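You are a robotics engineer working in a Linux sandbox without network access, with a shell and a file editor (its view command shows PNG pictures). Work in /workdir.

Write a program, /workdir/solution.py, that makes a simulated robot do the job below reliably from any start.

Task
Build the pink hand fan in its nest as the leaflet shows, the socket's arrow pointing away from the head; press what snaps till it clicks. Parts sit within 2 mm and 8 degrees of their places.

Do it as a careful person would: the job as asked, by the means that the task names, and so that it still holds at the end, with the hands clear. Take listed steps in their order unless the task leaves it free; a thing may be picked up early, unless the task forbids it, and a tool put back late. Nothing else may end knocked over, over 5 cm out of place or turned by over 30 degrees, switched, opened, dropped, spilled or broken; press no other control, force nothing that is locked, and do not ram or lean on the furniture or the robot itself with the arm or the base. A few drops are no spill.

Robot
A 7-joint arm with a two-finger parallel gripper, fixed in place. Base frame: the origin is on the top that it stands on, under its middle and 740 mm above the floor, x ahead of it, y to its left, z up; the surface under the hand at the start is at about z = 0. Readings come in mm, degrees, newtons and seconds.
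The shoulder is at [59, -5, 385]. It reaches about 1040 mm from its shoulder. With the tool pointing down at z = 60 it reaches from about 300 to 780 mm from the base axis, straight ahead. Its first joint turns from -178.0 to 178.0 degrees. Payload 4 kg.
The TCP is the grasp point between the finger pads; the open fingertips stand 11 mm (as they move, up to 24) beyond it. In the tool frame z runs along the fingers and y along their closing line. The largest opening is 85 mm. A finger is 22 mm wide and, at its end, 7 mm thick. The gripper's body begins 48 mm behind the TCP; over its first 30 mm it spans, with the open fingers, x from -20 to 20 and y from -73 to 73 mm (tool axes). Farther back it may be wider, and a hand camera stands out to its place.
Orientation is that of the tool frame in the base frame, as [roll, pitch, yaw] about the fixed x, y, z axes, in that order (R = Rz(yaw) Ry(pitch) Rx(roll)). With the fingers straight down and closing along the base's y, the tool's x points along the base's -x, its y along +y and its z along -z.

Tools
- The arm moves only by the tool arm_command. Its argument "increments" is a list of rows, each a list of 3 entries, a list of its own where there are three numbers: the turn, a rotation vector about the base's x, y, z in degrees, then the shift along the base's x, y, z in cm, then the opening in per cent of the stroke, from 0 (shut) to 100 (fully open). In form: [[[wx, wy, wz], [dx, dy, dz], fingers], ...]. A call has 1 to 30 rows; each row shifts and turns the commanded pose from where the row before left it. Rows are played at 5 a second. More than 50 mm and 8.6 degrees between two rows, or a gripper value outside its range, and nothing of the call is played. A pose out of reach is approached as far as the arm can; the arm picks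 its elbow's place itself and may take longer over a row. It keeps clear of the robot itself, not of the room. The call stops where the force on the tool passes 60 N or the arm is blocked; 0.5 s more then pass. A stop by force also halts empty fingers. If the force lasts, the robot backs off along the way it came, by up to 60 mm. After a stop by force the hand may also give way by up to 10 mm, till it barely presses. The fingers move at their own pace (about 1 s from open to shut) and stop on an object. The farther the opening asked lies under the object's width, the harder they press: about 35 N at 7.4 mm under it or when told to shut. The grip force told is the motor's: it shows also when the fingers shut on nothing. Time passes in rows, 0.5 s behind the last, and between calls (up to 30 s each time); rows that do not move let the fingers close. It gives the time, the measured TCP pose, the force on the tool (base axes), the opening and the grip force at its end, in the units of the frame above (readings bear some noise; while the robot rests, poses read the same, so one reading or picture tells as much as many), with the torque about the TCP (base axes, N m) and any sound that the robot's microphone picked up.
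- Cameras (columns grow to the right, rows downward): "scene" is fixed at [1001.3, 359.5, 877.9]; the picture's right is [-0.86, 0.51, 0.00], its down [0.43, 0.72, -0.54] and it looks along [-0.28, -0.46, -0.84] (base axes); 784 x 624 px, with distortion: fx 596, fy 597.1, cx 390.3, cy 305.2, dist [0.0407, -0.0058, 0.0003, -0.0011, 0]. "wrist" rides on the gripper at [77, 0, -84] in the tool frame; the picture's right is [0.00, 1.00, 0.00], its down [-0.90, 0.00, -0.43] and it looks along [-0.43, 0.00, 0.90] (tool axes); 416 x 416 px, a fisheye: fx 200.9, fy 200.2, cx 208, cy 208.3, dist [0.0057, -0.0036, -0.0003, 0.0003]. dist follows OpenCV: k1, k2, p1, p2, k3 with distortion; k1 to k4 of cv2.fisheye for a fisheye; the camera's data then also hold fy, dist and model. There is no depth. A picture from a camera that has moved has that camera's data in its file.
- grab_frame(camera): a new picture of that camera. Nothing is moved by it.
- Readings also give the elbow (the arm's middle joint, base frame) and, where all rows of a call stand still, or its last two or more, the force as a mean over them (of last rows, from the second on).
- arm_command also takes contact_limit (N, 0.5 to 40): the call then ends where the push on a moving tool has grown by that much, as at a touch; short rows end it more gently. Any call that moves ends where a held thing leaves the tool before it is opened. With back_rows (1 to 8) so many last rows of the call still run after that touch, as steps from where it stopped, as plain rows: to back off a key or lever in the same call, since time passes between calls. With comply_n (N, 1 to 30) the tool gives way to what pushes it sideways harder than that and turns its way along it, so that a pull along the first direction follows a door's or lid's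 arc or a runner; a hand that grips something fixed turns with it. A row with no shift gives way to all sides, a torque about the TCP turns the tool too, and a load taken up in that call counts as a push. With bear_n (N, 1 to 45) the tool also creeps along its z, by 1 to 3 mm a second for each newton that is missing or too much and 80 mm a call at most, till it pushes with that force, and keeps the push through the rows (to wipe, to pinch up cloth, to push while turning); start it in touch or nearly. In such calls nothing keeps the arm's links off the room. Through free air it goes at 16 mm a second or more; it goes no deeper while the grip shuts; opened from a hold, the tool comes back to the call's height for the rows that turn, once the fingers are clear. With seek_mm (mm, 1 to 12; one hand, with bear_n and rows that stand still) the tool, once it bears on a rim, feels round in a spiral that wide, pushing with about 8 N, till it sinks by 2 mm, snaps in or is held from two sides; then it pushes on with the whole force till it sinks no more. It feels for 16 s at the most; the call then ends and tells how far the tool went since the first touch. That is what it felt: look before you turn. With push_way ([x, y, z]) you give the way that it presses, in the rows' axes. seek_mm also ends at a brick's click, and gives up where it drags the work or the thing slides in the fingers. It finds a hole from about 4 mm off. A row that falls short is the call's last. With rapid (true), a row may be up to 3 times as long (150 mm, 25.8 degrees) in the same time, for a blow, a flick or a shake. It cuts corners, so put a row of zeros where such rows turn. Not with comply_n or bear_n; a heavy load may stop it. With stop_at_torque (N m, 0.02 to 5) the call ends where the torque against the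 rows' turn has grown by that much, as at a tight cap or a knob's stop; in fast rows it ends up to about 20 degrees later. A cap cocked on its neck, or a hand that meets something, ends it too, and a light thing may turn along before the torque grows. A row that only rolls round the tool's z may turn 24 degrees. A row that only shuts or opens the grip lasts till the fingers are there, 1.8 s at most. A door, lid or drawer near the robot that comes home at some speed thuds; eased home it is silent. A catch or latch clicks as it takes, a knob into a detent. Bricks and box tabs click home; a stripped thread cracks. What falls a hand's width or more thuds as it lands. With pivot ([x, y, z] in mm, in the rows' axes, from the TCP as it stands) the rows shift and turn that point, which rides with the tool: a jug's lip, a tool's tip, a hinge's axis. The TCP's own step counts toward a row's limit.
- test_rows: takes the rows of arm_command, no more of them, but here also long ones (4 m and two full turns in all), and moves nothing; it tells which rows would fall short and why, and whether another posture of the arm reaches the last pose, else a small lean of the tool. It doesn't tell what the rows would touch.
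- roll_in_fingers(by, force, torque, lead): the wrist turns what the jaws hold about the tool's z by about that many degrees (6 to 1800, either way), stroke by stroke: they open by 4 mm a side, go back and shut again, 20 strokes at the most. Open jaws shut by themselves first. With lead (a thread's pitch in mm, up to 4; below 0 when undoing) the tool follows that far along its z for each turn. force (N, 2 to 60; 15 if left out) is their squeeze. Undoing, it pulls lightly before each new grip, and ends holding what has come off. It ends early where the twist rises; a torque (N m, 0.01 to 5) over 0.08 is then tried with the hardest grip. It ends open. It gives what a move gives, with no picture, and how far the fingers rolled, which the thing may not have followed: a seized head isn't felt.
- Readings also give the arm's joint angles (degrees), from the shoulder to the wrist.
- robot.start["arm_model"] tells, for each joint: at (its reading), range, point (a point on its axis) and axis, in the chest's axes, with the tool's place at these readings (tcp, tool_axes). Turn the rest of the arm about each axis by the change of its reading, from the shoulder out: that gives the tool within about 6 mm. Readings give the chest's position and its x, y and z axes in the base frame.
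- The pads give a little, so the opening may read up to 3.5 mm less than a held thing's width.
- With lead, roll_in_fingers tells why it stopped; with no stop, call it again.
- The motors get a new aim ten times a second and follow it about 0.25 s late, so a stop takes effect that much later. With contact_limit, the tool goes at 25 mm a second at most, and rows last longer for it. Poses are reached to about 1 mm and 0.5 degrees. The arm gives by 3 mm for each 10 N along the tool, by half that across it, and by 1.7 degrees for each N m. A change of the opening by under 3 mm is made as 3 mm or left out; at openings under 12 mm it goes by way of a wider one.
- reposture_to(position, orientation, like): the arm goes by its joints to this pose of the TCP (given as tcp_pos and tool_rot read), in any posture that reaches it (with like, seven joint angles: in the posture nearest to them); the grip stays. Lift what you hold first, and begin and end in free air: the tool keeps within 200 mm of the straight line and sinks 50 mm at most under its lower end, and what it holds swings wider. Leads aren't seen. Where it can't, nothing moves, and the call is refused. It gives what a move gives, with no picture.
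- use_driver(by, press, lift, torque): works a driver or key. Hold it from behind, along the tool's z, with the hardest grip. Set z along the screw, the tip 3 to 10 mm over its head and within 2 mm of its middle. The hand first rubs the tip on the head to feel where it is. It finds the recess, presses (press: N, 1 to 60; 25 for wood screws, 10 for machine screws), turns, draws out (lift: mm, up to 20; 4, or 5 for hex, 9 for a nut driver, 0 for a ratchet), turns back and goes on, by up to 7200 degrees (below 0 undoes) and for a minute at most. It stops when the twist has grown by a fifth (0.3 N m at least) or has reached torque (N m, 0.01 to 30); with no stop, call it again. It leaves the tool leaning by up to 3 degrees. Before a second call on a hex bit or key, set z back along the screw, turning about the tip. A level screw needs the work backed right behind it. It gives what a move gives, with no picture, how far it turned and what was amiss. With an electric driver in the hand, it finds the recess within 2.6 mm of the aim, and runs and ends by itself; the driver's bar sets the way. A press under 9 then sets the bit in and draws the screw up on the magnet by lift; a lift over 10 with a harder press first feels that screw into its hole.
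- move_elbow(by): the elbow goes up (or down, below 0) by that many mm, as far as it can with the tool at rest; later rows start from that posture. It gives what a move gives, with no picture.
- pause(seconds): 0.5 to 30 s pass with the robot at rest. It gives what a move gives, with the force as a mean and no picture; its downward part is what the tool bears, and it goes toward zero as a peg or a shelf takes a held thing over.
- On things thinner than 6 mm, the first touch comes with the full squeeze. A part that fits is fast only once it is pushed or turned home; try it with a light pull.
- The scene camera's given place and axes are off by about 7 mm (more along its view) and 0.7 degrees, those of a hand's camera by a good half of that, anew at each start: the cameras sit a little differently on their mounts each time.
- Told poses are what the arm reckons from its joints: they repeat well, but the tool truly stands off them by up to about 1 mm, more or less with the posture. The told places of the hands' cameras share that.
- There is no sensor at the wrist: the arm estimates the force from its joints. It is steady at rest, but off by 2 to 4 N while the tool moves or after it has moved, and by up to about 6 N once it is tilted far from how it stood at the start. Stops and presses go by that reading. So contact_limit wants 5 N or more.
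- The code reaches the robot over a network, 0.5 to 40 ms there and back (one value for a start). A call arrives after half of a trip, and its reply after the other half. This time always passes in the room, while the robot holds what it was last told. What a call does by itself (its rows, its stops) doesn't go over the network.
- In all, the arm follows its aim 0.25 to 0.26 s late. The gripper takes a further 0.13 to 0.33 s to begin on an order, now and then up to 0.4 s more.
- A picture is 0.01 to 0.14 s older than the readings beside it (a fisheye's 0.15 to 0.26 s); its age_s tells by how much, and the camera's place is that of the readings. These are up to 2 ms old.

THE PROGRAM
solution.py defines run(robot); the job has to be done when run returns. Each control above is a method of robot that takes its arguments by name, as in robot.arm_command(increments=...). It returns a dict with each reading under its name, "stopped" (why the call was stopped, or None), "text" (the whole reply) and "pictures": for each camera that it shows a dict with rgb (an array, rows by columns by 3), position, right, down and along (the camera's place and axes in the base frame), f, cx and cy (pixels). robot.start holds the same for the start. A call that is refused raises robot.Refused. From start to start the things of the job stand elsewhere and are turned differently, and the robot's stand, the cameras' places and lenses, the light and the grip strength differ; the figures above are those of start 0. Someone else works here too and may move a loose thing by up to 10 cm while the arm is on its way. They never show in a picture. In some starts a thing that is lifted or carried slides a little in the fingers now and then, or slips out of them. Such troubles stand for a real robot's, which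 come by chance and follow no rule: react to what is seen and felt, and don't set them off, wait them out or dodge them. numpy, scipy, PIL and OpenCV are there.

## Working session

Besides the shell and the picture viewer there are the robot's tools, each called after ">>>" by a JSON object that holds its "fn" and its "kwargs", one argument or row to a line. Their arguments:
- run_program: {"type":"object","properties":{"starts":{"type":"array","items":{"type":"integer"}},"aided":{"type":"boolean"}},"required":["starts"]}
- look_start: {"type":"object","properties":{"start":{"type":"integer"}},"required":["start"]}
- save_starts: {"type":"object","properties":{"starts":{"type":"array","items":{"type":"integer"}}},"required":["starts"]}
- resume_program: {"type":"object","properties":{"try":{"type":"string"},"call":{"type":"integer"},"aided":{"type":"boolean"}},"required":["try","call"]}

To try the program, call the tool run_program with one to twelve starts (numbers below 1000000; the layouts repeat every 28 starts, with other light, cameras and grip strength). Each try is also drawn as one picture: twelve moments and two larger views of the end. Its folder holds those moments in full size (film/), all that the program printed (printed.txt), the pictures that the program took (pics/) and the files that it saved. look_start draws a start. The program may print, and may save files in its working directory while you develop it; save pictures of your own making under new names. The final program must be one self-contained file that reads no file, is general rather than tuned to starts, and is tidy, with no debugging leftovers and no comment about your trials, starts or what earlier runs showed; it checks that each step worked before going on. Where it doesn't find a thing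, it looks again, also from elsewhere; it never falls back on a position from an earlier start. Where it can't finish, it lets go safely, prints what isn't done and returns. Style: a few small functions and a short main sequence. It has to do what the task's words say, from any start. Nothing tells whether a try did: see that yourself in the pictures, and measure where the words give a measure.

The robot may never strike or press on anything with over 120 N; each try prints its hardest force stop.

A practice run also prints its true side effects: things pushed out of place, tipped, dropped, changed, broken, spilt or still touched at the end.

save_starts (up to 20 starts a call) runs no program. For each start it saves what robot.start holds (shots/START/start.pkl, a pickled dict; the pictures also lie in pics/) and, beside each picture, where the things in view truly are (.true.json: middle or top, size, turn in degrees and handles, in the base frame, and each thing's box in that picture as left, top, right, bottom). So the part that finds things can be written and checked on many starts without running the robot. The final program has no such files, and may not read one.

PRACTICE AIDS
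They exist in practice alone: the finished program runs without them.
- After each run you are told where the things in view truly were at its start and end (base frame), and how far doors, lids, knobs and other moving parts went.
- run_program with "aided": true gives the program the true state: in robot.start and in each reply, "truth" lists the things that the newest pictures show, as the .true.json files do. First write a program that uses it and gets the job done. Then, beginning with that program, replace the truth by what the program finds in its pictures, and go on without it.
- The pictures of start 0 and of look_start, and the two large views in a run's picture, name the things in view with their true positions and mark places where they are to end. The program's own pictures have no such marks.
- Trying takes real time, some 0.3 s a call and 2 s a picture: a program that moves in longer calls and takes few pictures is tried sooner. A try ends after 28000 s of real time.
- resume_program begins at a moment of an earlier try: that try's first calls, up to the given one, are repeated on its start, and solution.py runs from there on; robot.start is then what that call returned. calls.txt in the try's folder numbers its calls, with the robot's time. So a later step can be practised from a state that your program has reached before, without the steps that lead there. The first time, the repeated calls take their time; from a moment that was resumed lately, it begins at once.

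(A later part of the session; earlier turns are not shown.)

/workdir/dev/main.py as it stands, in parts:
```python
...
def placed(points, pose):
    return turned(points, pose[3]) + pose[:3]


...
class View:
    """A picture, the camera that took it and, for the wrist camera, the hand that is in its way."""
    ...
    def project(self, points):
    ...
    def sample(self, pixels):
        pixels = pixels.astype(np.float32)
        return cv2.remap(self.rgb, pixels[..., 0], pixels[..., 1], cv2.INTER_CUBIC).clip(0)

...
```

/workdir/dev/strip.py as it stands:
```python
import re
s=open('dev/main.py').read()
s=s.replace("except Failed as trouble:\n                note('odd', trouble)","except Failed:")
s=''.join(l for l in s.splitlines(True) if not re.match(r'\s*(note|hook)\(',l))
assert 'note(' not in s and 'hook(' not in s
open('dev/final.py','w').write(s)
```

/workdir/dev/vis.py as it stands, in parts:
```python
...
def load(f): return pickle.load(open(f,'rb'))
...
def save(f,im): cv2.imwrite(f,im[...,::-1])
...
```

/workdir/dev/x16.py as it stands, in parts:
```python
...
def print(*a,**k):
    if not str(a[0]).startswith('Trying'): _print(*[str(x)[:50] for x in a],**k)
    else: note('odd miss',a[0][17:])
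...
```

>>> {"fn": "run_program", "kwargs": {
  "starts": [228,256,284,312,261,289,235,236,237,238,239,241]
}}

```text
start 228: the program ran to its end; ended at 537 s after 306 calls; force stops 0; side effects: none; picture: runs/086_start228/film.png
truly, at the start (base frame, mm): ribbed handle shell middle [703.0, -137.0, 11.0], turned -173.0 degrees; charging socket block middle [812.0, -123.0, 14.0], turned -173.0 degrees; fan battery cell middle [463.0, -392.0, 9.0], turned 160.0 degrees; switch board middle [667.0, -210.0, 10.0], turned -173.0 degrees; head housing middle [228.0, -192.0, 31.0], turned -156.0 degrees; small motor middle [135.0, -216.0, 19.0], turned -156.0 degrees; front grille middle [291.0, -306.0, 8.0], turned -156.0 degrees; cell clip middle [736.0, -201.0, 11.0], turned -173.0 degrees; button cap middle [806.0, -193.0, 10.0], turned -173.0 degrees; loose impeller middle [173.0, -271.0, 12.0], turned -156.0 degrees; display cap middle [263.0, -247.0, 8.0], turned -156.0 degrees; front ring middle [210.0, -345.0, 9.0], turned -156.0 degrees; handle cover middle [744.0, -266.0, 13.0], turned -173.0 degrees; hand fan leaflet middle [451.0, -531.0, 133.0], turned 179.0 degrees; head parts tray middle [224.0, -265.0, 7.0], turned -156.0 degrees; boxed wrist strap middle [154.0, -566.0, 14.0], turned -180.0 degrees
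truly, at the end (base frame, mm): head housing middle [427.0, -235.0, 35.0], turned 180.0 degrees; front grille middle [418.0, -235.0, 62.0], turned -180.0 degrees; button cap middle [479.0, -236.0, 47.0], turned -180.0 degrees; loose impeller middle [417.0, -236.0, 49.0], turned -179.0 degrees; display cap middle [418.0, -235.0, 65.0], turned -180.0 degrees; front ring middle [417.0, -235.0, 63.0], turned -179.0 degrees; handle cover middle [513.0, -236.0, 42.0], turned -180.0 degrees; handle parts tray middle [736.0, -199.0, 7.0], turned -173.0 degrees; hand fan leaflet middle [451.0, -531.0, 133.0], turned 179.0 degrees; head parts tray middle [224.0, -265.0, 7.0], turned -156.0 degrees
The fan is built.

start 256: the program ran to its end; ended at 522 s after 304 calls; force stops 0; side effects: none; picture: runs/086_start256/film.png
truly, at the start (base frame, mm): ribbed handle shell middle [703.0, -137.0, 11.0], turned -173.0 degrees; charging socket block middle [812.0, -123.0, 14.0], turned -173.0 degrees; fan battery cell middle [463.0, -392.0, 9.0], turned 160.0 degrees; switch board middle [667.0, -210.0, 10.0], turned -173.0 degrees; head housing middle [228.0, -192.0, 31.0], turned -156.0 degrees; small motor middle [135.0, -216.0, 19.0], turned -156.0 degrees; front grille middle [291.0, -306.0, 8.0], turned -156.0 degrees; cell clip middle [736.0, -201.0, 11.0], turned -173.0 degrees; button cap middle [806.0, -193.0, 10.0], turned -173.0 degrees; loose impeller middle [173.0, -271.0, 12.0], turned -156.0 degrees; display cap middle [263.0, -247.0, 8.0], turned -156.0 degrees; front ring middle [210.0, -345.0, 9.0], turned -156.0 degrees; handle cover middle [744.0, -266.0, 13.0], turned -173.0 degrees; head parts tray middle [224.0, -265.0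, 7.0], turned -156.0 degrees; boxed wrist strap middle [154.0, -566.0, 14.0], turned -180.0 degrees; boxed wrist strap middle [103.0, -564.0, 14.0], turned 179.0 degrees
truly, at the end (base frame, mm): ribbed handle shell middle [513.0, -235.0, 32.0], turned -180.0 degrees; head housing middle [427.0, -235.0, 35.0], turned -180.0 degrees; front grille middle [417.0, -236.0, 62.0], turned 169.0 degrees; button cap middle [479.0, -235.0, 47.0], turned 180.0 degrees; loose impeller middle [417.0, -236.0, 49.0], turned -180.0 degrees; display cap middle [417.0, -236.0, 66.0], turned -155.0 degrees; front ring middle [417.0, -235.0, 63.0], turned -155.0 degrees; handle cover middle [513.0, -235.0, 42.0], turned -180.0 degrees; handle parts tray middle [736.0, -199.0, 7.0], turned -173.0 degrees; hand fan leaflet middle [451.0, -531.0, 133.0], turned 179.0 degrees; head parts tray middle [224.0, -265.0, 7.0], turned -156.0 degrees
Trying again, as the front grille was lost on its way.
The fan is built.

start 284: the program ran to its end; ended at 540 s after 304 calls; force stops 0; side effects: none; picture: runs/086_start284/film.png
truly, at the start (base frame, mm): ribbed handle shell middle [703.0, -137.0, 11.0], turned -173.0 degrees; charging socket block middle [812.0, -123.0, 14.0], turned -173.0 degrees; fan battery cell middle [463.0, -392.0, 9.0], turned 160.0 degrees; switch board middle [667.0, -210.0, 10.0], turned -173.0 degrees; head housing middle [228.0, -192.0, 31.0], turned -156.0 degrees; small motor middle [135.0, -216.0, 19.0], turned -156.0 degrees; front grille middle [291.0, -306.0, 8.0], turned -156.0 degrees; cell clip middle [736.0, -201.0, 11.0], turned -173.0 degrees; button cap middle [806.0, -193.0, 10.0], turned -173.0 degrees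; loose impeller middle [173.0, -271.0, 12.0], turned -156.0 degrees; display cap middle [263.0, -247.0, 8.0], turned -156.0 degrees; front ring middle [210.0, -345.0, 9.0], turned -156.0 degrees; handle cover middle [744.0, -266.0, 13.0], turned -173.0 degrees; hand fan leaflet middle [451.0, -531.0, 133.0], turned 179.0 degrees; head parts tray middle [224.0, -265.0, 7.0], turned -156.0 degrees; boxed wrist strap middle [154.0, -566.0, 14.0], turned -180.0 degrees
truly, at the end (base frame, mm): head housing middle [427.0, -235.0, 35.0], turned 180.0 degrees; front grille middle [417.0, -235.0, 62.0], turned 180.0 degrees; button cap middle [479.0, -235.0, 47.0], turned 179.0 degrees; loose impeller middle [417.0, -235.0, 49.0], turned 178.0 degrees; display cap middle [417.0, -235.0, 65.0], turned 179.0 degrees; front ring middle [417.0, -235.0, 63.0], turned 177.0 degrees; handle cover middle [513.0, -235.0, 42.0], turned 180.0 degrees; handle parts tray middle [736.0, -198.0, 7.0], turned -173.0 degrees; hand fan leaflet middle [451.0, -531.0, 133.0], turned 179.0 degrees; head parts tray middle [224.0, -265.0, 7.0], turned -156.0 degrees
The fan is built.

start 312: the program ran to its end; ended at 519 s after 300 calls; force stops 0; side effects: none; picture: runs/086_start312/film.png
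truly, at the start (base frame, mm): ribbed handle shell middle [703.0, -137.0, 11.0], turned -173.0 degrees; charging socket block middle [812.0, -123.0, 14.0], turned -173.0 degrees; fan battery cell middle [463.0, -392.0, 9.0], turned 160.0 degrees; switch board middle [667.0, -210.0, 10.0], turned -173.0 degrees; head housing middle [228.0, -192.0, 31.0], turned -156.0 degrees; small motor middle [135.0, -216.0, 19.0], turned -156.0 degrees; front grille middle [291.0, -306.0, 8.0], turned -156.0 degrees; cell clip middle [736.0, -201.0, 11.0], turned -173.0 degrees; button cap middle [806.0, -192.0, 10.0], turned -173.0 degrees; loose impeller middle [173.0, -270.0, 12.0], turned -156.0 degrees; display cap middle [263.0, -247.0, 8.0], turned -156.0 degrees; front ring middle [210.0, -345.0, 9.0], turned -156.0 degrees; handle cover middle [744.0, -266.0, 13.0], turned -173.0 degrees
truly, at the end (base frame, mm): ribbed handle shell middle [513.0, -235.0, 32.0], turned -180.0 degrees; head housing middle [426.0, -235.0, 35.0], turned 179.0 degrees; front grille middle [417.0, -235.0, 62.0], turned -179.0 degrees; button cap middle [479.0, -236.0, 47.0], turned -180.0 degrees; loose impeller middle [417.0, -235.0, 49.0], turned -180.0 degrees; display cap middle [417.0, -235.0, 65.0], turned -179.0 degrees; front ring middle [417.0, -235.0, 63.0], turned -179.0 degrees; handle cover middle [513.0, -235.0, 42.0], turned -180.0 degrees; handle parts tray middle [736.0, -198.0, 7.0], turned -173.0 degrees; hand fan leaflet middle [452.0, -531.0, 133.0], turned 179.0 degrees; head parts tray middle [224.0, -264.0, 7.0], turned -156.0 degrees
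The fan is built.

start 261: the program ran to its end; ended at 472 s after 277 calls; force stops 0; side effects: none; picture: runs/086_start261/film.png
truly, at the start (base frame, mm): ribbed handle shell middle [653.0, 274.0, 11.0], turned 136.0 degrees; charging socket block middle [732.0, 198.0, 14.0], turned 136.0 degrees; fan battery cell middle [334.0, 320.0, 9.0], turned 122.0 degrees; switch board middle [573.0, 256.0, 10.0], turned 136.0 degrees; head housing middle [405.0, 642.0, 31.0], turned 122.0 degrees; small motor middle [368.0, 730.0, 19.0], turned 122.0 degrees; front grille middle [302.0, 562.0, 8.0], turned 122.0 degrees; cell clip middle [624.0, 208.0, 11.0], turned 136.0 degrees; button cap middle [674.0, 160.0, 10.0], turned 136.0 degrees; loose impeller middle [319.0, 684.0, 12.0], turned 122.0 degrees; display cap middle [356.0, 598.0, 8.0], turned 122.0 degrees; front ring middle [251.0, 636.0, 9.0], turned 122.0 degrees; handle cover middle [579.0, 161.0, 13.0], turned 136.0 degrees; boxed wrist strap middle [-8.0, 410.0, 14.0], turned 135.0 degrees; boxed wrist strap middle [-43.0, 447.0, 14.0], turned 134.0 degrees; boxed wrist strap middle [-80.0, 484.0, 14.0], turned 133.0 degrees
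truly, at the end (base frame, mm): ribbed handle shell middle [479.0, 390.0, 32.0], turned 135.0 degrees; head housing middle [418.0, 452.0, 35.0], turned 134.0 degrees; front grille middle [411.0, 459.0, 62.0], turned 133.0 degrees; button cap middle [454.0, 414.0, 47.0], turned 135.0 degrees; loose impeller middle [411.0, 458.0, 49.0], turned 134.0 degrees; display cap middle [412.0, 459.0, 66.0], turned 134.0 degrees; front ring middle [411.0, 458.0, 63.0], turned 134.0 degrees; handle cover middle [479.0, 390.0, 42.0], turned 135.0 degrees; handle parts tray middle [626.0, 210.0, 7.0], turned 136.0 degrees; hand fan leaflet middle [213.0, 193.0, 133.0], turned 132.0 degrees; head parts tray middle [333.0, 635.0, 7.0], turned 122.0 degrees
The fan is built.

start 289: the program ran to its end; ended at 574 s after 335 calls; force stops 0; side effects: none; picture: runs/086_start289/film.png
truly, at the start (base frame, mm): ribbed handle shell middle [653.0, 274.0, 11.0], turned 136.0 degrees; charging socket block middle [732.0, 198.0, 14.0], turned 136.0 degrees; fan battery cell middle [334.0, 320.0, 9.0], turned 122.0 degrees; switch board middle [573.0, 256.0, 10.0], turned 136.0 degrees; head housing middle [405.0, 642.0, 31.0], turned 122.0 degrees; small motor middle [368.0, 730.0, 19.0], turned 122.0 degrees; front grille middle [302.0, 562.0, 8.0], turned 122.0 degrees; cell clip middle [624.0, 208.0, 11.0], turned 136.0 degrees; button cap middle [674.0, 160.0, 10.0], turned 136.0 degrees; loose impeller middle [319.0, 684.0, 12.0], turned 122.0 degrees; display cap middle [356.0, 598.0, 8.0], turned 122.0 degrees; front ring middle [251.0, 636.0, 9.0], turned 122.0 degrees; handle cover middle [579.0, 161.0, 13.0], turned 136.0 degrees; hand fan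 leaflet middle [213.0, 193.0, 133.0], turned 132.0 degrees
truly, at the end (base frame, mm): ribbed handle shell middle [480.0, 391.0, 32.0], turned 135.0 degrees; head housing middle [418.0, 452.0, 35.0], turned 135.0 degrees; front grille middle [411.0, 459.0, 62.0], turned 135.0 degrees; button cap middle [456.0, 415.0, 47.0], turned 135.0 degrees; loose impeller middle [411.0, 459.0, 49.0], turned 135.0 degrees; display cap middle [411.0, 459.0, 65.0], turned 135.0 degrees; front ring middle [411.0, 459.0, 63.0], turned 134.0 degrees; handle cover middle [480.0, 391.0, 42.0], turned 135.0 degrees; handle parts tray middle [626.0, 210.0, 7.0], turned 136.0 degrees; hand fan leaflet middle [213.0, 193.0, 133.0], turned 132.0 degrees; head parts tray middle [333.0, 635.0, 7.0], turned 122.0 degrees
Trying again, as the switch board was lost on its way.
Trying again, as the switch board was not in its place.
Trying again, as the button cap was lost on its way.
The fan is built.

start 235: the program ran to its end; ended at 518 s after 293 calls; force stops 0; side effects: none; picture: runs/086_start235/film.png
truly, at the start (base frame, mm): ribbed handle shell middle [718.0, -268.0, 11.0], turned 90.0 degrees; charging socket block middle [719.0, -378.0, 14.0], turned 90.0 degrees; fan battery cell middle [559.0, 22.0, 9.0], turned 114.0 degrees; switch board middle [650.0, -224.0, 10.0], turned 90.0 degrees; head housing middle [765.0, 208.0, 31.0], turned 112.0 degrees; small motor middle [743.0, 302.0, 19.0], turned 112.0 degrees; front grille middle [649.0, 148.0, 8.0], turned 112.0 degrees; cell clip middle [651.0, -294.0, 11.0], turned 90.0 degrees; button cap middle [651.0, -364.0, 10.0], turned 90.0 degrees; loose impeller middle [687.0, 265.0,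 12.0], turned 112.0 degrees; display cap middle [708.0, 174.0, 8.0], turned 112.0 degrees; front ring middle [612.0, 230.0, 9.0], turned 112.0 degrees; handle cover middle [586.0, -294.0, 13.0], turned 90.0 degrees; hand fan leaflet middle [407.0, 41.0, 133.0], turned 88.0 degrees; handle parts tray middle [654.0, -294.0, 7.0], turned 90.0 degrees
truly, at the end (base frame, mm): ribbed handle shell middle [715.0, -62.0, 32.0], turned 90.0 degrees; head housing middle [715.0, 24.0, 35.0], turned 91.0 degrees; front grille middle [716.0, 33.0, 62.0], turned 91.0 degrees; button cap middle [716.0, -28.0, 47.0], turned 89.0 degrees; loose impeller middle [715.0, 33.0, 49.0], turned 91.0 degrees; display cap middle [716.0, 33.0, 65.0], turned 91.0 degrees; front ring middle [715.0, 33.0, 63.0], turned 91.0 degrees; handle cover middle [715.0, -62.0, 42.0], turned 89.0 degrees; handle parts tray middle [654.0, -294.0, 7.0], turned 90.0 degrees; hand fan leaflet middle [407.0, 41.0, 133.0], turned 88.0 degrees; head parts tray middle [692.0, 214.0, 7.0], turned 112.0 degrees
Trying again, as the front ring was lost on its way.
The fan is built.

start 236: the program ran to its end; ended at 481 s after 281 calls; force stops 0; side effects: none; picture: runs/086_start236/film.png
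truly, at the start (base frame, mm): ribbed handle shell middle [738.0, -272.0, 11.0], turned 83.0 degrees; charging socket block middle [726.0, -381.0, 14.0], turned 83.0 degrees; fan battery cell middle [564.0, -44.0, 9.0], turned 73.0 degrees; switch board middle [676.0, -219.0, 10.0], turned 83.0 degrees; head housing middle [771.0, 242.0, 31.0], turned 99.0 degrees; small motor middle [770.0, 338.0, 19.0], turned 99.0 degrees; front grille middle [644.0, 208.0, 8.0], turned 99.0 degrees; cell clip middle [668.0, -289.0, 11.0], turned 83.0 degrees; button cap middle [660.0, -358.0, 10.0], turned 83.0 degrees; loose impeller middle [708.0, 314.0, 12.0], turned 99.0 degrees; display cap middle [708.0, 221.0, 8.0], turned 99.0 degrees; front ring middle [627.0, 297.0, 9.0], turned 99.0 degrees; handle cover middle [603.0, -281.0, 13.0], turned 83.0 degrees; hand fan leaflet middle [414.0, -61.0, 133.0], turned 86.0 degrees; boxed wrist strap middle [384.0, 296.0, 14.0], turned 90.0 degrees; head parts tray middle [701.0, 264.0, 7.0], turned 99.0 degrees
truly, at the end (base frame, mm): ribbed handle shell middle [716.0, -63.0, 32.0], turned 90.0 degrees; head housing middle [715.0, 24.0, 35.0], turned 90.0 degrees; front grille middle [716.0, 34.0, 62.0], turned 90.0 degrees; button cap middle [716.0, -29.0, 47.0], turned 89.0 degrees; loose impeller middle [715.0, 34.0, 49.0], turned 90.0 degrees; display cap middle [716.0, 34.0, 65.0], turned 90.0 degrees; front ring middle [715.0, 33.0, 63.0], turned 90.0 degrees; handle cover middle [716.0, -63.0, 42.0], turned 90.0 degrees; handle parts tray middle [671.0, -289.0, 7.0], turned 83.0 degrees; hand fan leaflet middle [414.0, -61.0, 133.0], turned 86.0 degrees; head parts tray middle [701.0, 264.0, 7.0], turned 99.0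 degrees
The fan is built.

start 237: the program ran to its end; ended at 486 s after 281 calls; force stops 0; side effects: none; picture: runs/086_start237/film.png
truly, at the start (base frame, mm): ribbed handle shell middle [704.0, -220.0, 11.0], turned 92.0 degrees; charging socket block middle [708.0, -330.0, 14.0], turned 92.0 degrees; fan battery cell middle [562.0, -43.0, 12.0], turned 90.0 degrees; switch board middle [635.0, -177.0, 10.0], turned 92.0 degrees; head housing middle [706.0, 249.0, 31.0], turned 72.0 degrees; small motor middle [749.0, 334.0, 19.0], turned 72.0 degrees; front grille middle [578.0, 278.0, 8.0], turned 72.0 degrees; cell clip middle [637.0, -247.0, 11.0], turned 92.0 degrees; button cap middle [640.0, -317.0, 10.0], turned 92.0 degrees; loose impeller middle [683.0, 342.0, 12.0], turned 72.0 degrees; display cap middle [640.0, 259.0, 8.0], turned 72.0 degrees; front ring middle [603.0, 364.0, 9.0], turned 72.0 degrees; handle cover middle [572.0, -250.0, 13.0], turned 92.0 degrees; hand fan leaflet middle [383.0, 15.0, 133.0], turned 89.0 degrees
truly, at the end (base frame, mm): ribbed handle shell middle [666.0, -13.0, 32.0], turned 90.0 degrees; head housing middle [665.0, 74.0, 35.0], turned 90.0 degrees; front grille middle [666.0, 84.0, 62.0], turned 90.0 degrees; button cap middle [665.0, 21.0, 47.0], turned 90.0 degrees; loose impeller middle [665.0, 84.0, 49.0], turned 91.0 degrees; display cap middle [666.0, 84.0, 66.0], turned 90.0 degrees; front ring middle [665.0, 84.0, 63.0], turned 89.0 degrees; handle cover middle [666.0, -13.0, 42.0], turned 90.0 degrees; hand fan leaflet middle [383.0, 15.0, 133.0], turned 89.0 degrees; handle parts tray middle [640.0, -247.0, 7.0], turned 92.0 degrees; head parts tray middle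 [654.0, 300.0, 7.0], turned 72.0 degrees
The fan is built.

start 238: the program ran to its end; ended at 587 s after 323 calls; force stops 0; side effects: none; picture: runs/086_start238/film.png
truly, at the start (base frame, mm): ribbed handle shell middle [732.0, -326.0, 11.0], turned 90.0 degrees; charging socket block middle [731.0, -436.0, 14.0], turned 90.0 degrees; fan battery cell middle [612.0, -139.0, 12.0], turned 90.0 degrees; switch board middle [664.0, -280.0, 10.0], turned 90.0 degrees; head housing middle [763.0, 157.0, 31.0], turned 76.0 degrees; small motor middle [801.0, 245.0, 19.0], turned 76.0 degrees; front grille middle [634.0, 177.0, 8.0], turned 76.0 degrees; cell clip middle [664.0, -350.0, 11.0], turned 90.0 degrees; button cap middle [663.0, -420.0, 10.0], turned 90.0 degrees; loose impeller middle [735.0, 249.0, 12.0], turned 76.0 degrees; display cap middle [698.0, 163.0, 8.0], turned 76.0 degrees; front ring middle [654.0, 265.0, 9.0], turned 76.0 degrees; handle cover middle [599.0, -350.0, 13.0], turned 90.0 degrees; hand fan leaflet middle [398.0, -176.0, 133.0], turned 85.0 degrees
truly, at the end (base frame, mm): ribbed handle shell middle [715.0, -112.0, 32.0], turned 90.0 degrees; head housing middle [715.0, -26.0, 35.0], turned 90.0 degrees; front grille middle [715.0, -17.0, 62.0], turned 147.0 degrees; button cap middle [715.0, -78.0, 47.0], turned 91.0 degrees; loose impeller middle [715.0, -16.0, 49.0], turned 83.0 degrees; display cap middle [715.0, -17.0, 65.0], turned 51.0 degrees; front ring middle [715.0, -17.0, 63.0], turned 75.0 degrees; handle cover middle [715.0, -112.0, 42.0], turned 90.0 degrees; handle parts tray middle [667.0, -350.0, 7.0], turned 90.0 degrees; hand fan leaflet middle [398.0, -176.0, 133.0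], turned 85.0 degrees; head parts tray middle [709.0, 205.0, 7.0], turned 76.0 degrees
Trying again, as the impeller could not be gripped.
Trying again, as the front grille was lost on its way.
The fan is built.

start 239: the program ran to its end; ended at 516 s after 299 calls; force stops 0; side effects: none; picture: runs/086_start239/film.png
truly, at the start (base frame, mm): ribbed handle shell middle [708.0, -319.0, 11.0], turned 86.0 degrees; charging socket block middle [701.0, -428.0, 14.0], turned 86.0 degrees; fan battery cell middle [520.0, -33.0, 9.0], turned 77.0 degrees; switch board middle [644.0, -269.0, 10.0], turned 86.0 degrees; head housing middle [772.0, 187.0, 31.0], turned 108.0 degrees; small motor middle [756.0, 281.0, 19.0], turned 108.0 degrees; front grille middle [653.0, 134.0, 8.0], turned 108.0 degrees; cell clip middle [639.0, -339.0, 11.0], turned 86.0 degrees; button cap middle [634.0, -409.0, 10.0], turned 86.0 degrees; loose impeller middle [699.0, 249.0, 12.0], turned 108.0 degrees; display cap middle [714.0, 156.0, 8.0], turned 108.0 degrees; front ring middle [621.0, 218.0, 9.0], turned 108.0 degrees; handle cover middle [574.0, -334.0, 13.0], turned 86.0 degrees; hand fan leaflet middle [376.0, -17.0, 133.0], turned 87.0 degrees
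truly, at the end (base frame, mm): ribbed handle shell middle [666.0, -113.0, 32.0], turned 90.0 degrees; head housing middle [665.0, -26.0, 35.0], turned 90.0 degrees; front grille middle [665.0, -16.0, 62.0], turned 90.0 degrees; button cap middle [665.0, -79.0, 47.0], turned 90.0 degrees; loose impeller middle [665.0, -16.0, 49.0], turned 89.0 degrees; display cap middle [666.0, -16.0, 66.0], turned 89.0 degrees; front ring middle [665.0, -16.0, 63.0], turned 89.0 degrees; handle cover middle [666.0, -113.0, 42.0], turned 90.0 degrees; handle parts tray middle [642.0, -339.0, 7.0], turned 86.0 degrees; hand fan leaflet middle [376.0, -17.0, 133.0], turned 87.0 degrees; head parts tray middle [700.0, 197.0, 7.0], turned 108.0 degrees
Trying again, as the front ring could not be gripped.
The fan is built.

start 241: the program ran to its end; ended at 584 s after 315 calls; force stops 0; side effects: none; picture: runs/086_start241/film.png
truly, at the start (base frame, mm): ribbed handle shell middle [722.0, -367.0, 11.0], turned 88.0 degrees; charging socket block middle [718.0, -477.0, 14.0], turned 88.0 degrees; fan battery cell middle [578.0, -142.0, 9.0], turned 69.0 degrees; switch board middle [656.0, -319.0, 10.0], turned 88.0 degrees; head housing middle [762.0, 102.0, 31.0], turned 98.0 degrees; small motor middle [763.0, 198.0, 19.0], turned 98.0 degrees; front grille middle [635.0, 71.0, 8.0], turned 98.0 degrees; cell clip middle [653.0, -389.0, 11.0], turned 88.0 degrees; button cap middle [650.0, -459.0, 10.0], turned 88.0 degrees; loose impeller middle [700.0, 176.0, 12.0], turned 98.0 degrees; display cap middle [699.0, 82.0, 8.0], turned 98.0 degrees; front ring middle [619.0, 159.0, 9.0], turned 98.0 degrees; handle cover middle [588.0, -386.0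, 13.0], turned 88.0 degrees; hand fan leaflet middle [386.0, -88.0, 133.0], turned 87.0 degrees; handle parts tray middle [656.0, -389.0, 7.0], turned 88.0 degrees
truly, at the end (base frame, mm): ribbed handle shell middle [715.0, -163.0, 32.0], turned 90.0 degrees; head housing middle [715.0, -77.0, 35.0], turned 89.0 degrees; front grille middle [716.0, -68.0, 62.0], turned 89.0 degrees; button cap middle [715.0, -129.0, 47.0], turned 90.0 degrees; loose impeller middle [715.0, -68.0, 49.0], turned 89.0 degrees; display cap middle [716.0, -68.0, 66.0], turned 90.0 degrees; front ring middle [715.0, -68.0, 63.0], turned 89.0 degrees; handle cover middle [715.0, -163.0, 42.0], turned 90.0 degrees; handle parts tray middle [656.0, -389.0, 7.0], turned 88.0 degrees; hand fan leaflet middle [386.0, -88.0, 133.0], turned 87.0 degrees; head parts tray middle [693.0, 125.0, 7.0], turned 98.0 degrees
Trying again, as the cell clip stuck above its seat.
The fan is built.
```

```bash
cd /workdir && python3 dev/summ.py 086_start289 30 | cut -c1-140; python3 dev/summ.py 086_start241 30 | cut -c1-140; cat dev/hid.py | head -40
```

```text
== runs/086_start289 grasps 19 cpu 27 Trying again, as the switch board was lost on its way.
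Trying again, a
   111 odd nest switch board 32 [31.86 -3.09]
   111 odd lies [30.44 -1.37 12.70 1.47] [35.24 37.33] 39.50
   114 pressed switch board 1.53
   115 odd take out switch board 1.53
   129 odd nest switch board 41
   131 odd strays switch board [578.2 289.5 4.00 136.4 21.05 28.63] [579.1 288.7 4.00 135.6 23.00 31.00]
   166 STOP stopped in row 9: the held thing left the tool; the commanded pose is now the measured one
   166 HEARD : thud
   170 odd nest button cap 59
== runs/086_start241 grasps 17 cpu 26 Trying again, as the cell clip stuck above its seat.
The fan is built.
   37 odd sought handle shell [1.28 0.55 -0.30]
   106 touch cell clip [-0.24 -1.04 5.00]
   107 STOP stopped in row 3: it sank and bears again, or is held from two sides; the commanded pose is now the measured one
   107 odd sought cell clip [0.16 0.56 4.50]
   107 odd put back cell clip
   116 odd nest cell clip 38
   124 touch cell clip [0.15 -1.14 4.80]
   125 STOP stopped in row 3: it sank and bears again, or is held from two sides; the commanded pose is now the measured one
   125 odd sought cell clip [-0.34 1.36 0.50]
   203 grasp motor [0.07 0.22 1.94] 15.80 [2.60 1.50 0.40]
   287 touch front ring [0.01 -0.37 3.20]
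   289 odd dabbed front ring [0.00 0.00] [-0.39 -0.27 0.80]
   310 touch handle cover [-0.27 -0.58 4.20]
   311 STOP stopped in row 3: it sank and bears again, or is held from two sides; the commanded pose is now the measured one
   311 odd sought handle cover [0.24 1.12 1.90]
# things that moved while they were not in the fingers
import sys,pickle,glob,numpy as np
def things(r):
    t=r.get('truth') or []; return t['things'] if isinstance(t,dict) else t
lim=float(sys.argv[2]) if len(sys.argv)>2 else 2.5
for d in sorted(glob.glob(f'runs/{sys.argv[1]}*')):
    try: L=pickle.load(open(d+'/log.pkl','rb'))
    except Exception: continue
    last={}; cur=''; out=[]; gap_cmd=100; prevcmd=100; lastnote=''
    for l in L:
        if l[0]=='note':
            if l[2][0] in('fit','grasp','touch','pressed','carried'): cur=l[2][1]; lastnote=l[2][0]
            continue
        if l[0]=='arm_command': prevcmd=l[2]['increments'][0][2]; gap_cmd=l[2]['increments'][-1][2]
        for x in things(l[3]):
            n=x['name']
            if 'boxed' in n: continue
            c=np.array(x['centre']); t=x.get('tilt',0)
            if n in last:
                dc=c-last[n][0]; dt=t-last[n][1]
                mine=cur and all(w in n for w in cur.split()) and (gap_cmd==0 or prevcmd==0) and lastnote in('grasp','carried','touch','fit')
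                if not mine and not ('battery' in n and lastnote=='touch' and cur=='battery cell' and np.linalg.norm(dc)<6) and (np.linalg.norm(dc)>lim or abs(dt)>3): out.append(f'{l[1]} [{cur}:{lastnote}] {n} {dc} tilt {last[n][1]}>{t}')
            last[n]=c,t
    print('==',d,len(out)); print('\n'.join('   '+o for o in out[:int(sys.argv[3]) if len(sys.argv)>3 else 14]))
```

```bash
cd /workdir && cat > dev/inner.py <<'E'
# top-down views of the shell just before the cover goes on (last nest view that shows the open handle)
import sys,json,pickle,glob
exec(open('dev/main.py').read())
def note(*a): pass
from PIL import Image,ImageDraw
tiles=[]
for d in sorted(glob.glob(f'runs/{sys.argv[1]}_*')):
    log=pickle.load(open(d+'/log.pkl','rb'))
    cal=[l for l in log if l[0]=='note' and l[2][0]=='calibrated']
    chk=[l for l in log if l[0]=='note' and l[2][:2]==['check','handle shell']]
    if not cal or len(chk)<2: continue
    nest,mount=cal[0][2][1:3]
    fs=sorted(glob.glob(d+'/pics/*wrist.png'))
    calls=[l[1] for l in log if l[0]=='grab_frame' and l[2]['camera']=='wrist']
    f=dict(zip(calls,fs[len(fs)-len(calls):]))[chk[-1][1]]
    j=json.load(open(f[:-3]+'json')); j['rgb']=np.array(Image.open(f).convert('RGB')); j['position']=np.array(j['position'])
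    v=View(j,None,mount)
    X,Y=np.meshgrid(np.arange(-70,130,.4),np.arange(32,-32,-.4))
    im=Image.fromarray(v.sample(v.project(placed(np.stack([X,Y,0*X+42],-1),nest))).clip(0,255).astype(np.uint8))
    ImageDraw.Draw(im).text((2,2),d.split('start')[1],fill='yellow'); tiles.append(im)
w,h=tiles[0].size; S=Image.new('RGB',(3*w,h*((len(tiles)+2)//3)))
for i,t in enumerate(tiles): S.paste(t,(w*(i%3),h*(i//3)))
S.save('dev/tmp.png')
E
python3 dev/inner.py 086
```

```text
(no output)
```

View /workdir/dev/tmp.png

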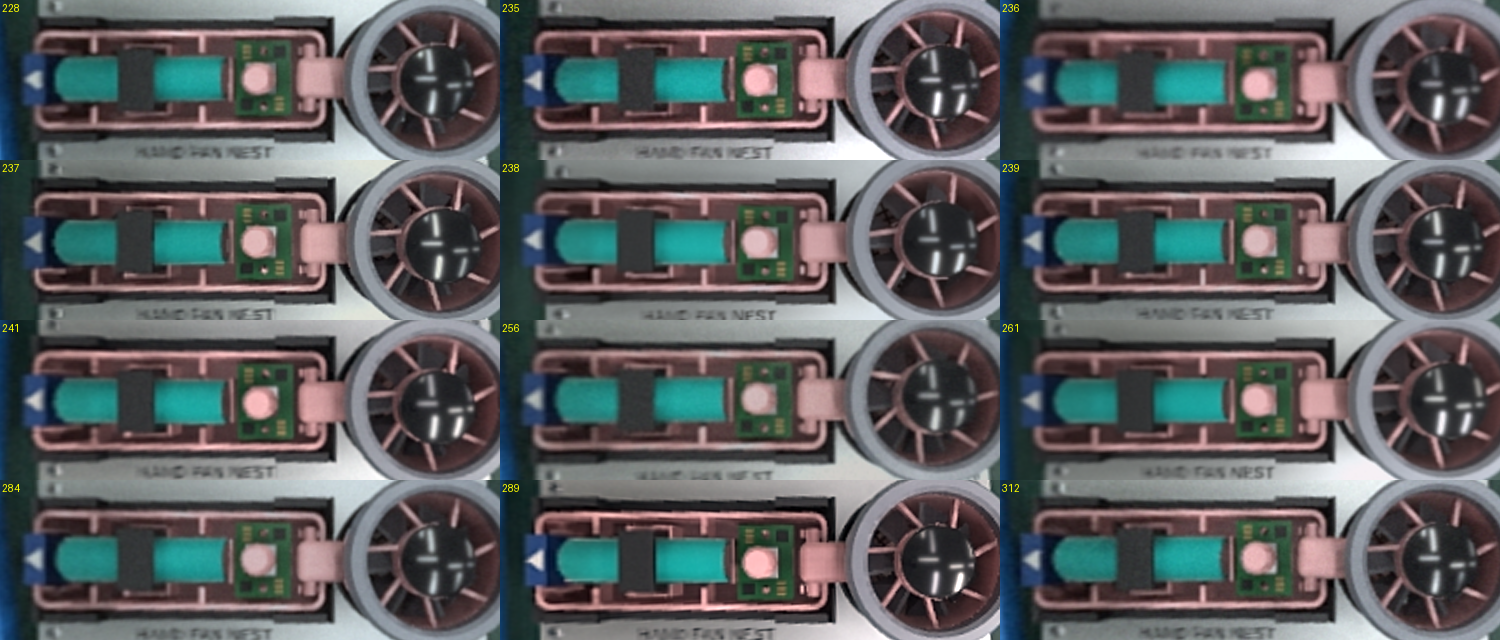

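```bash
cd /workdir && python3 dev/strip.py && cp dev/final.py solution.py && awk 'length>120' solution.py; grep -nE ' +$' solution.py | head; python3 -c "import solution; print('import ok')"; python3 -m pyflakes solution.py 2>&1 | head; wc -l solution.py; python3 - <<'E'
import ast,re
src=open('solution.py').read(); t=ast.parse(src)
defs=[n.name for n in ast.walk(t) if isinstance(n,(ast.FunctionDef,ast.ClassDef))]+[x.id for n in t.body if isinstance(n,ast.Assign) for tg in n.targets for x in ast.walk(tg) if isinstance(x,ast.Name)]
print('unused globals/methods:',[d for d in set(defs) if len(re.findall(r'\b'+d+r'\b',src))<2])
for f in ast.walk(t):
    if isinstance(f,ast.FunctionDef):
        st={n.id for n in ast.walk(f) if isinstance(n,ast.Name) and isinstance(n.ctx,ast.Store)}|{a.arg for a in f.args.args}
        ld={n.id for n in ast.walk(f) if isinstance(n,ast.Name) and isinstance(n.ctx,ast.Load)}
        if st-ld-{'_','self'}: print(f.name,st-ld-{'_','self'})
print(sorted(((f.end_lineno-f.lineno+1,f.name) for f in ast.walk(t) if isinstance(f,ast.FunctionDef)),reverse=True)[:8])
E
grep -nE "open\(|pickle|truth|start [0-9]|trial|debug" solution.py
```

```text
import ok
python3.13: No module named pyflakes
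1249 solution.py
unused globals/methods: []
[(30, 'refine'), (29, 'inspect'), (29, 'grasp'), (26, 'insert'), (23, 'roll_over'), (23, 'move'), (23, 'measure_edge'), (23, 'fit')]
```

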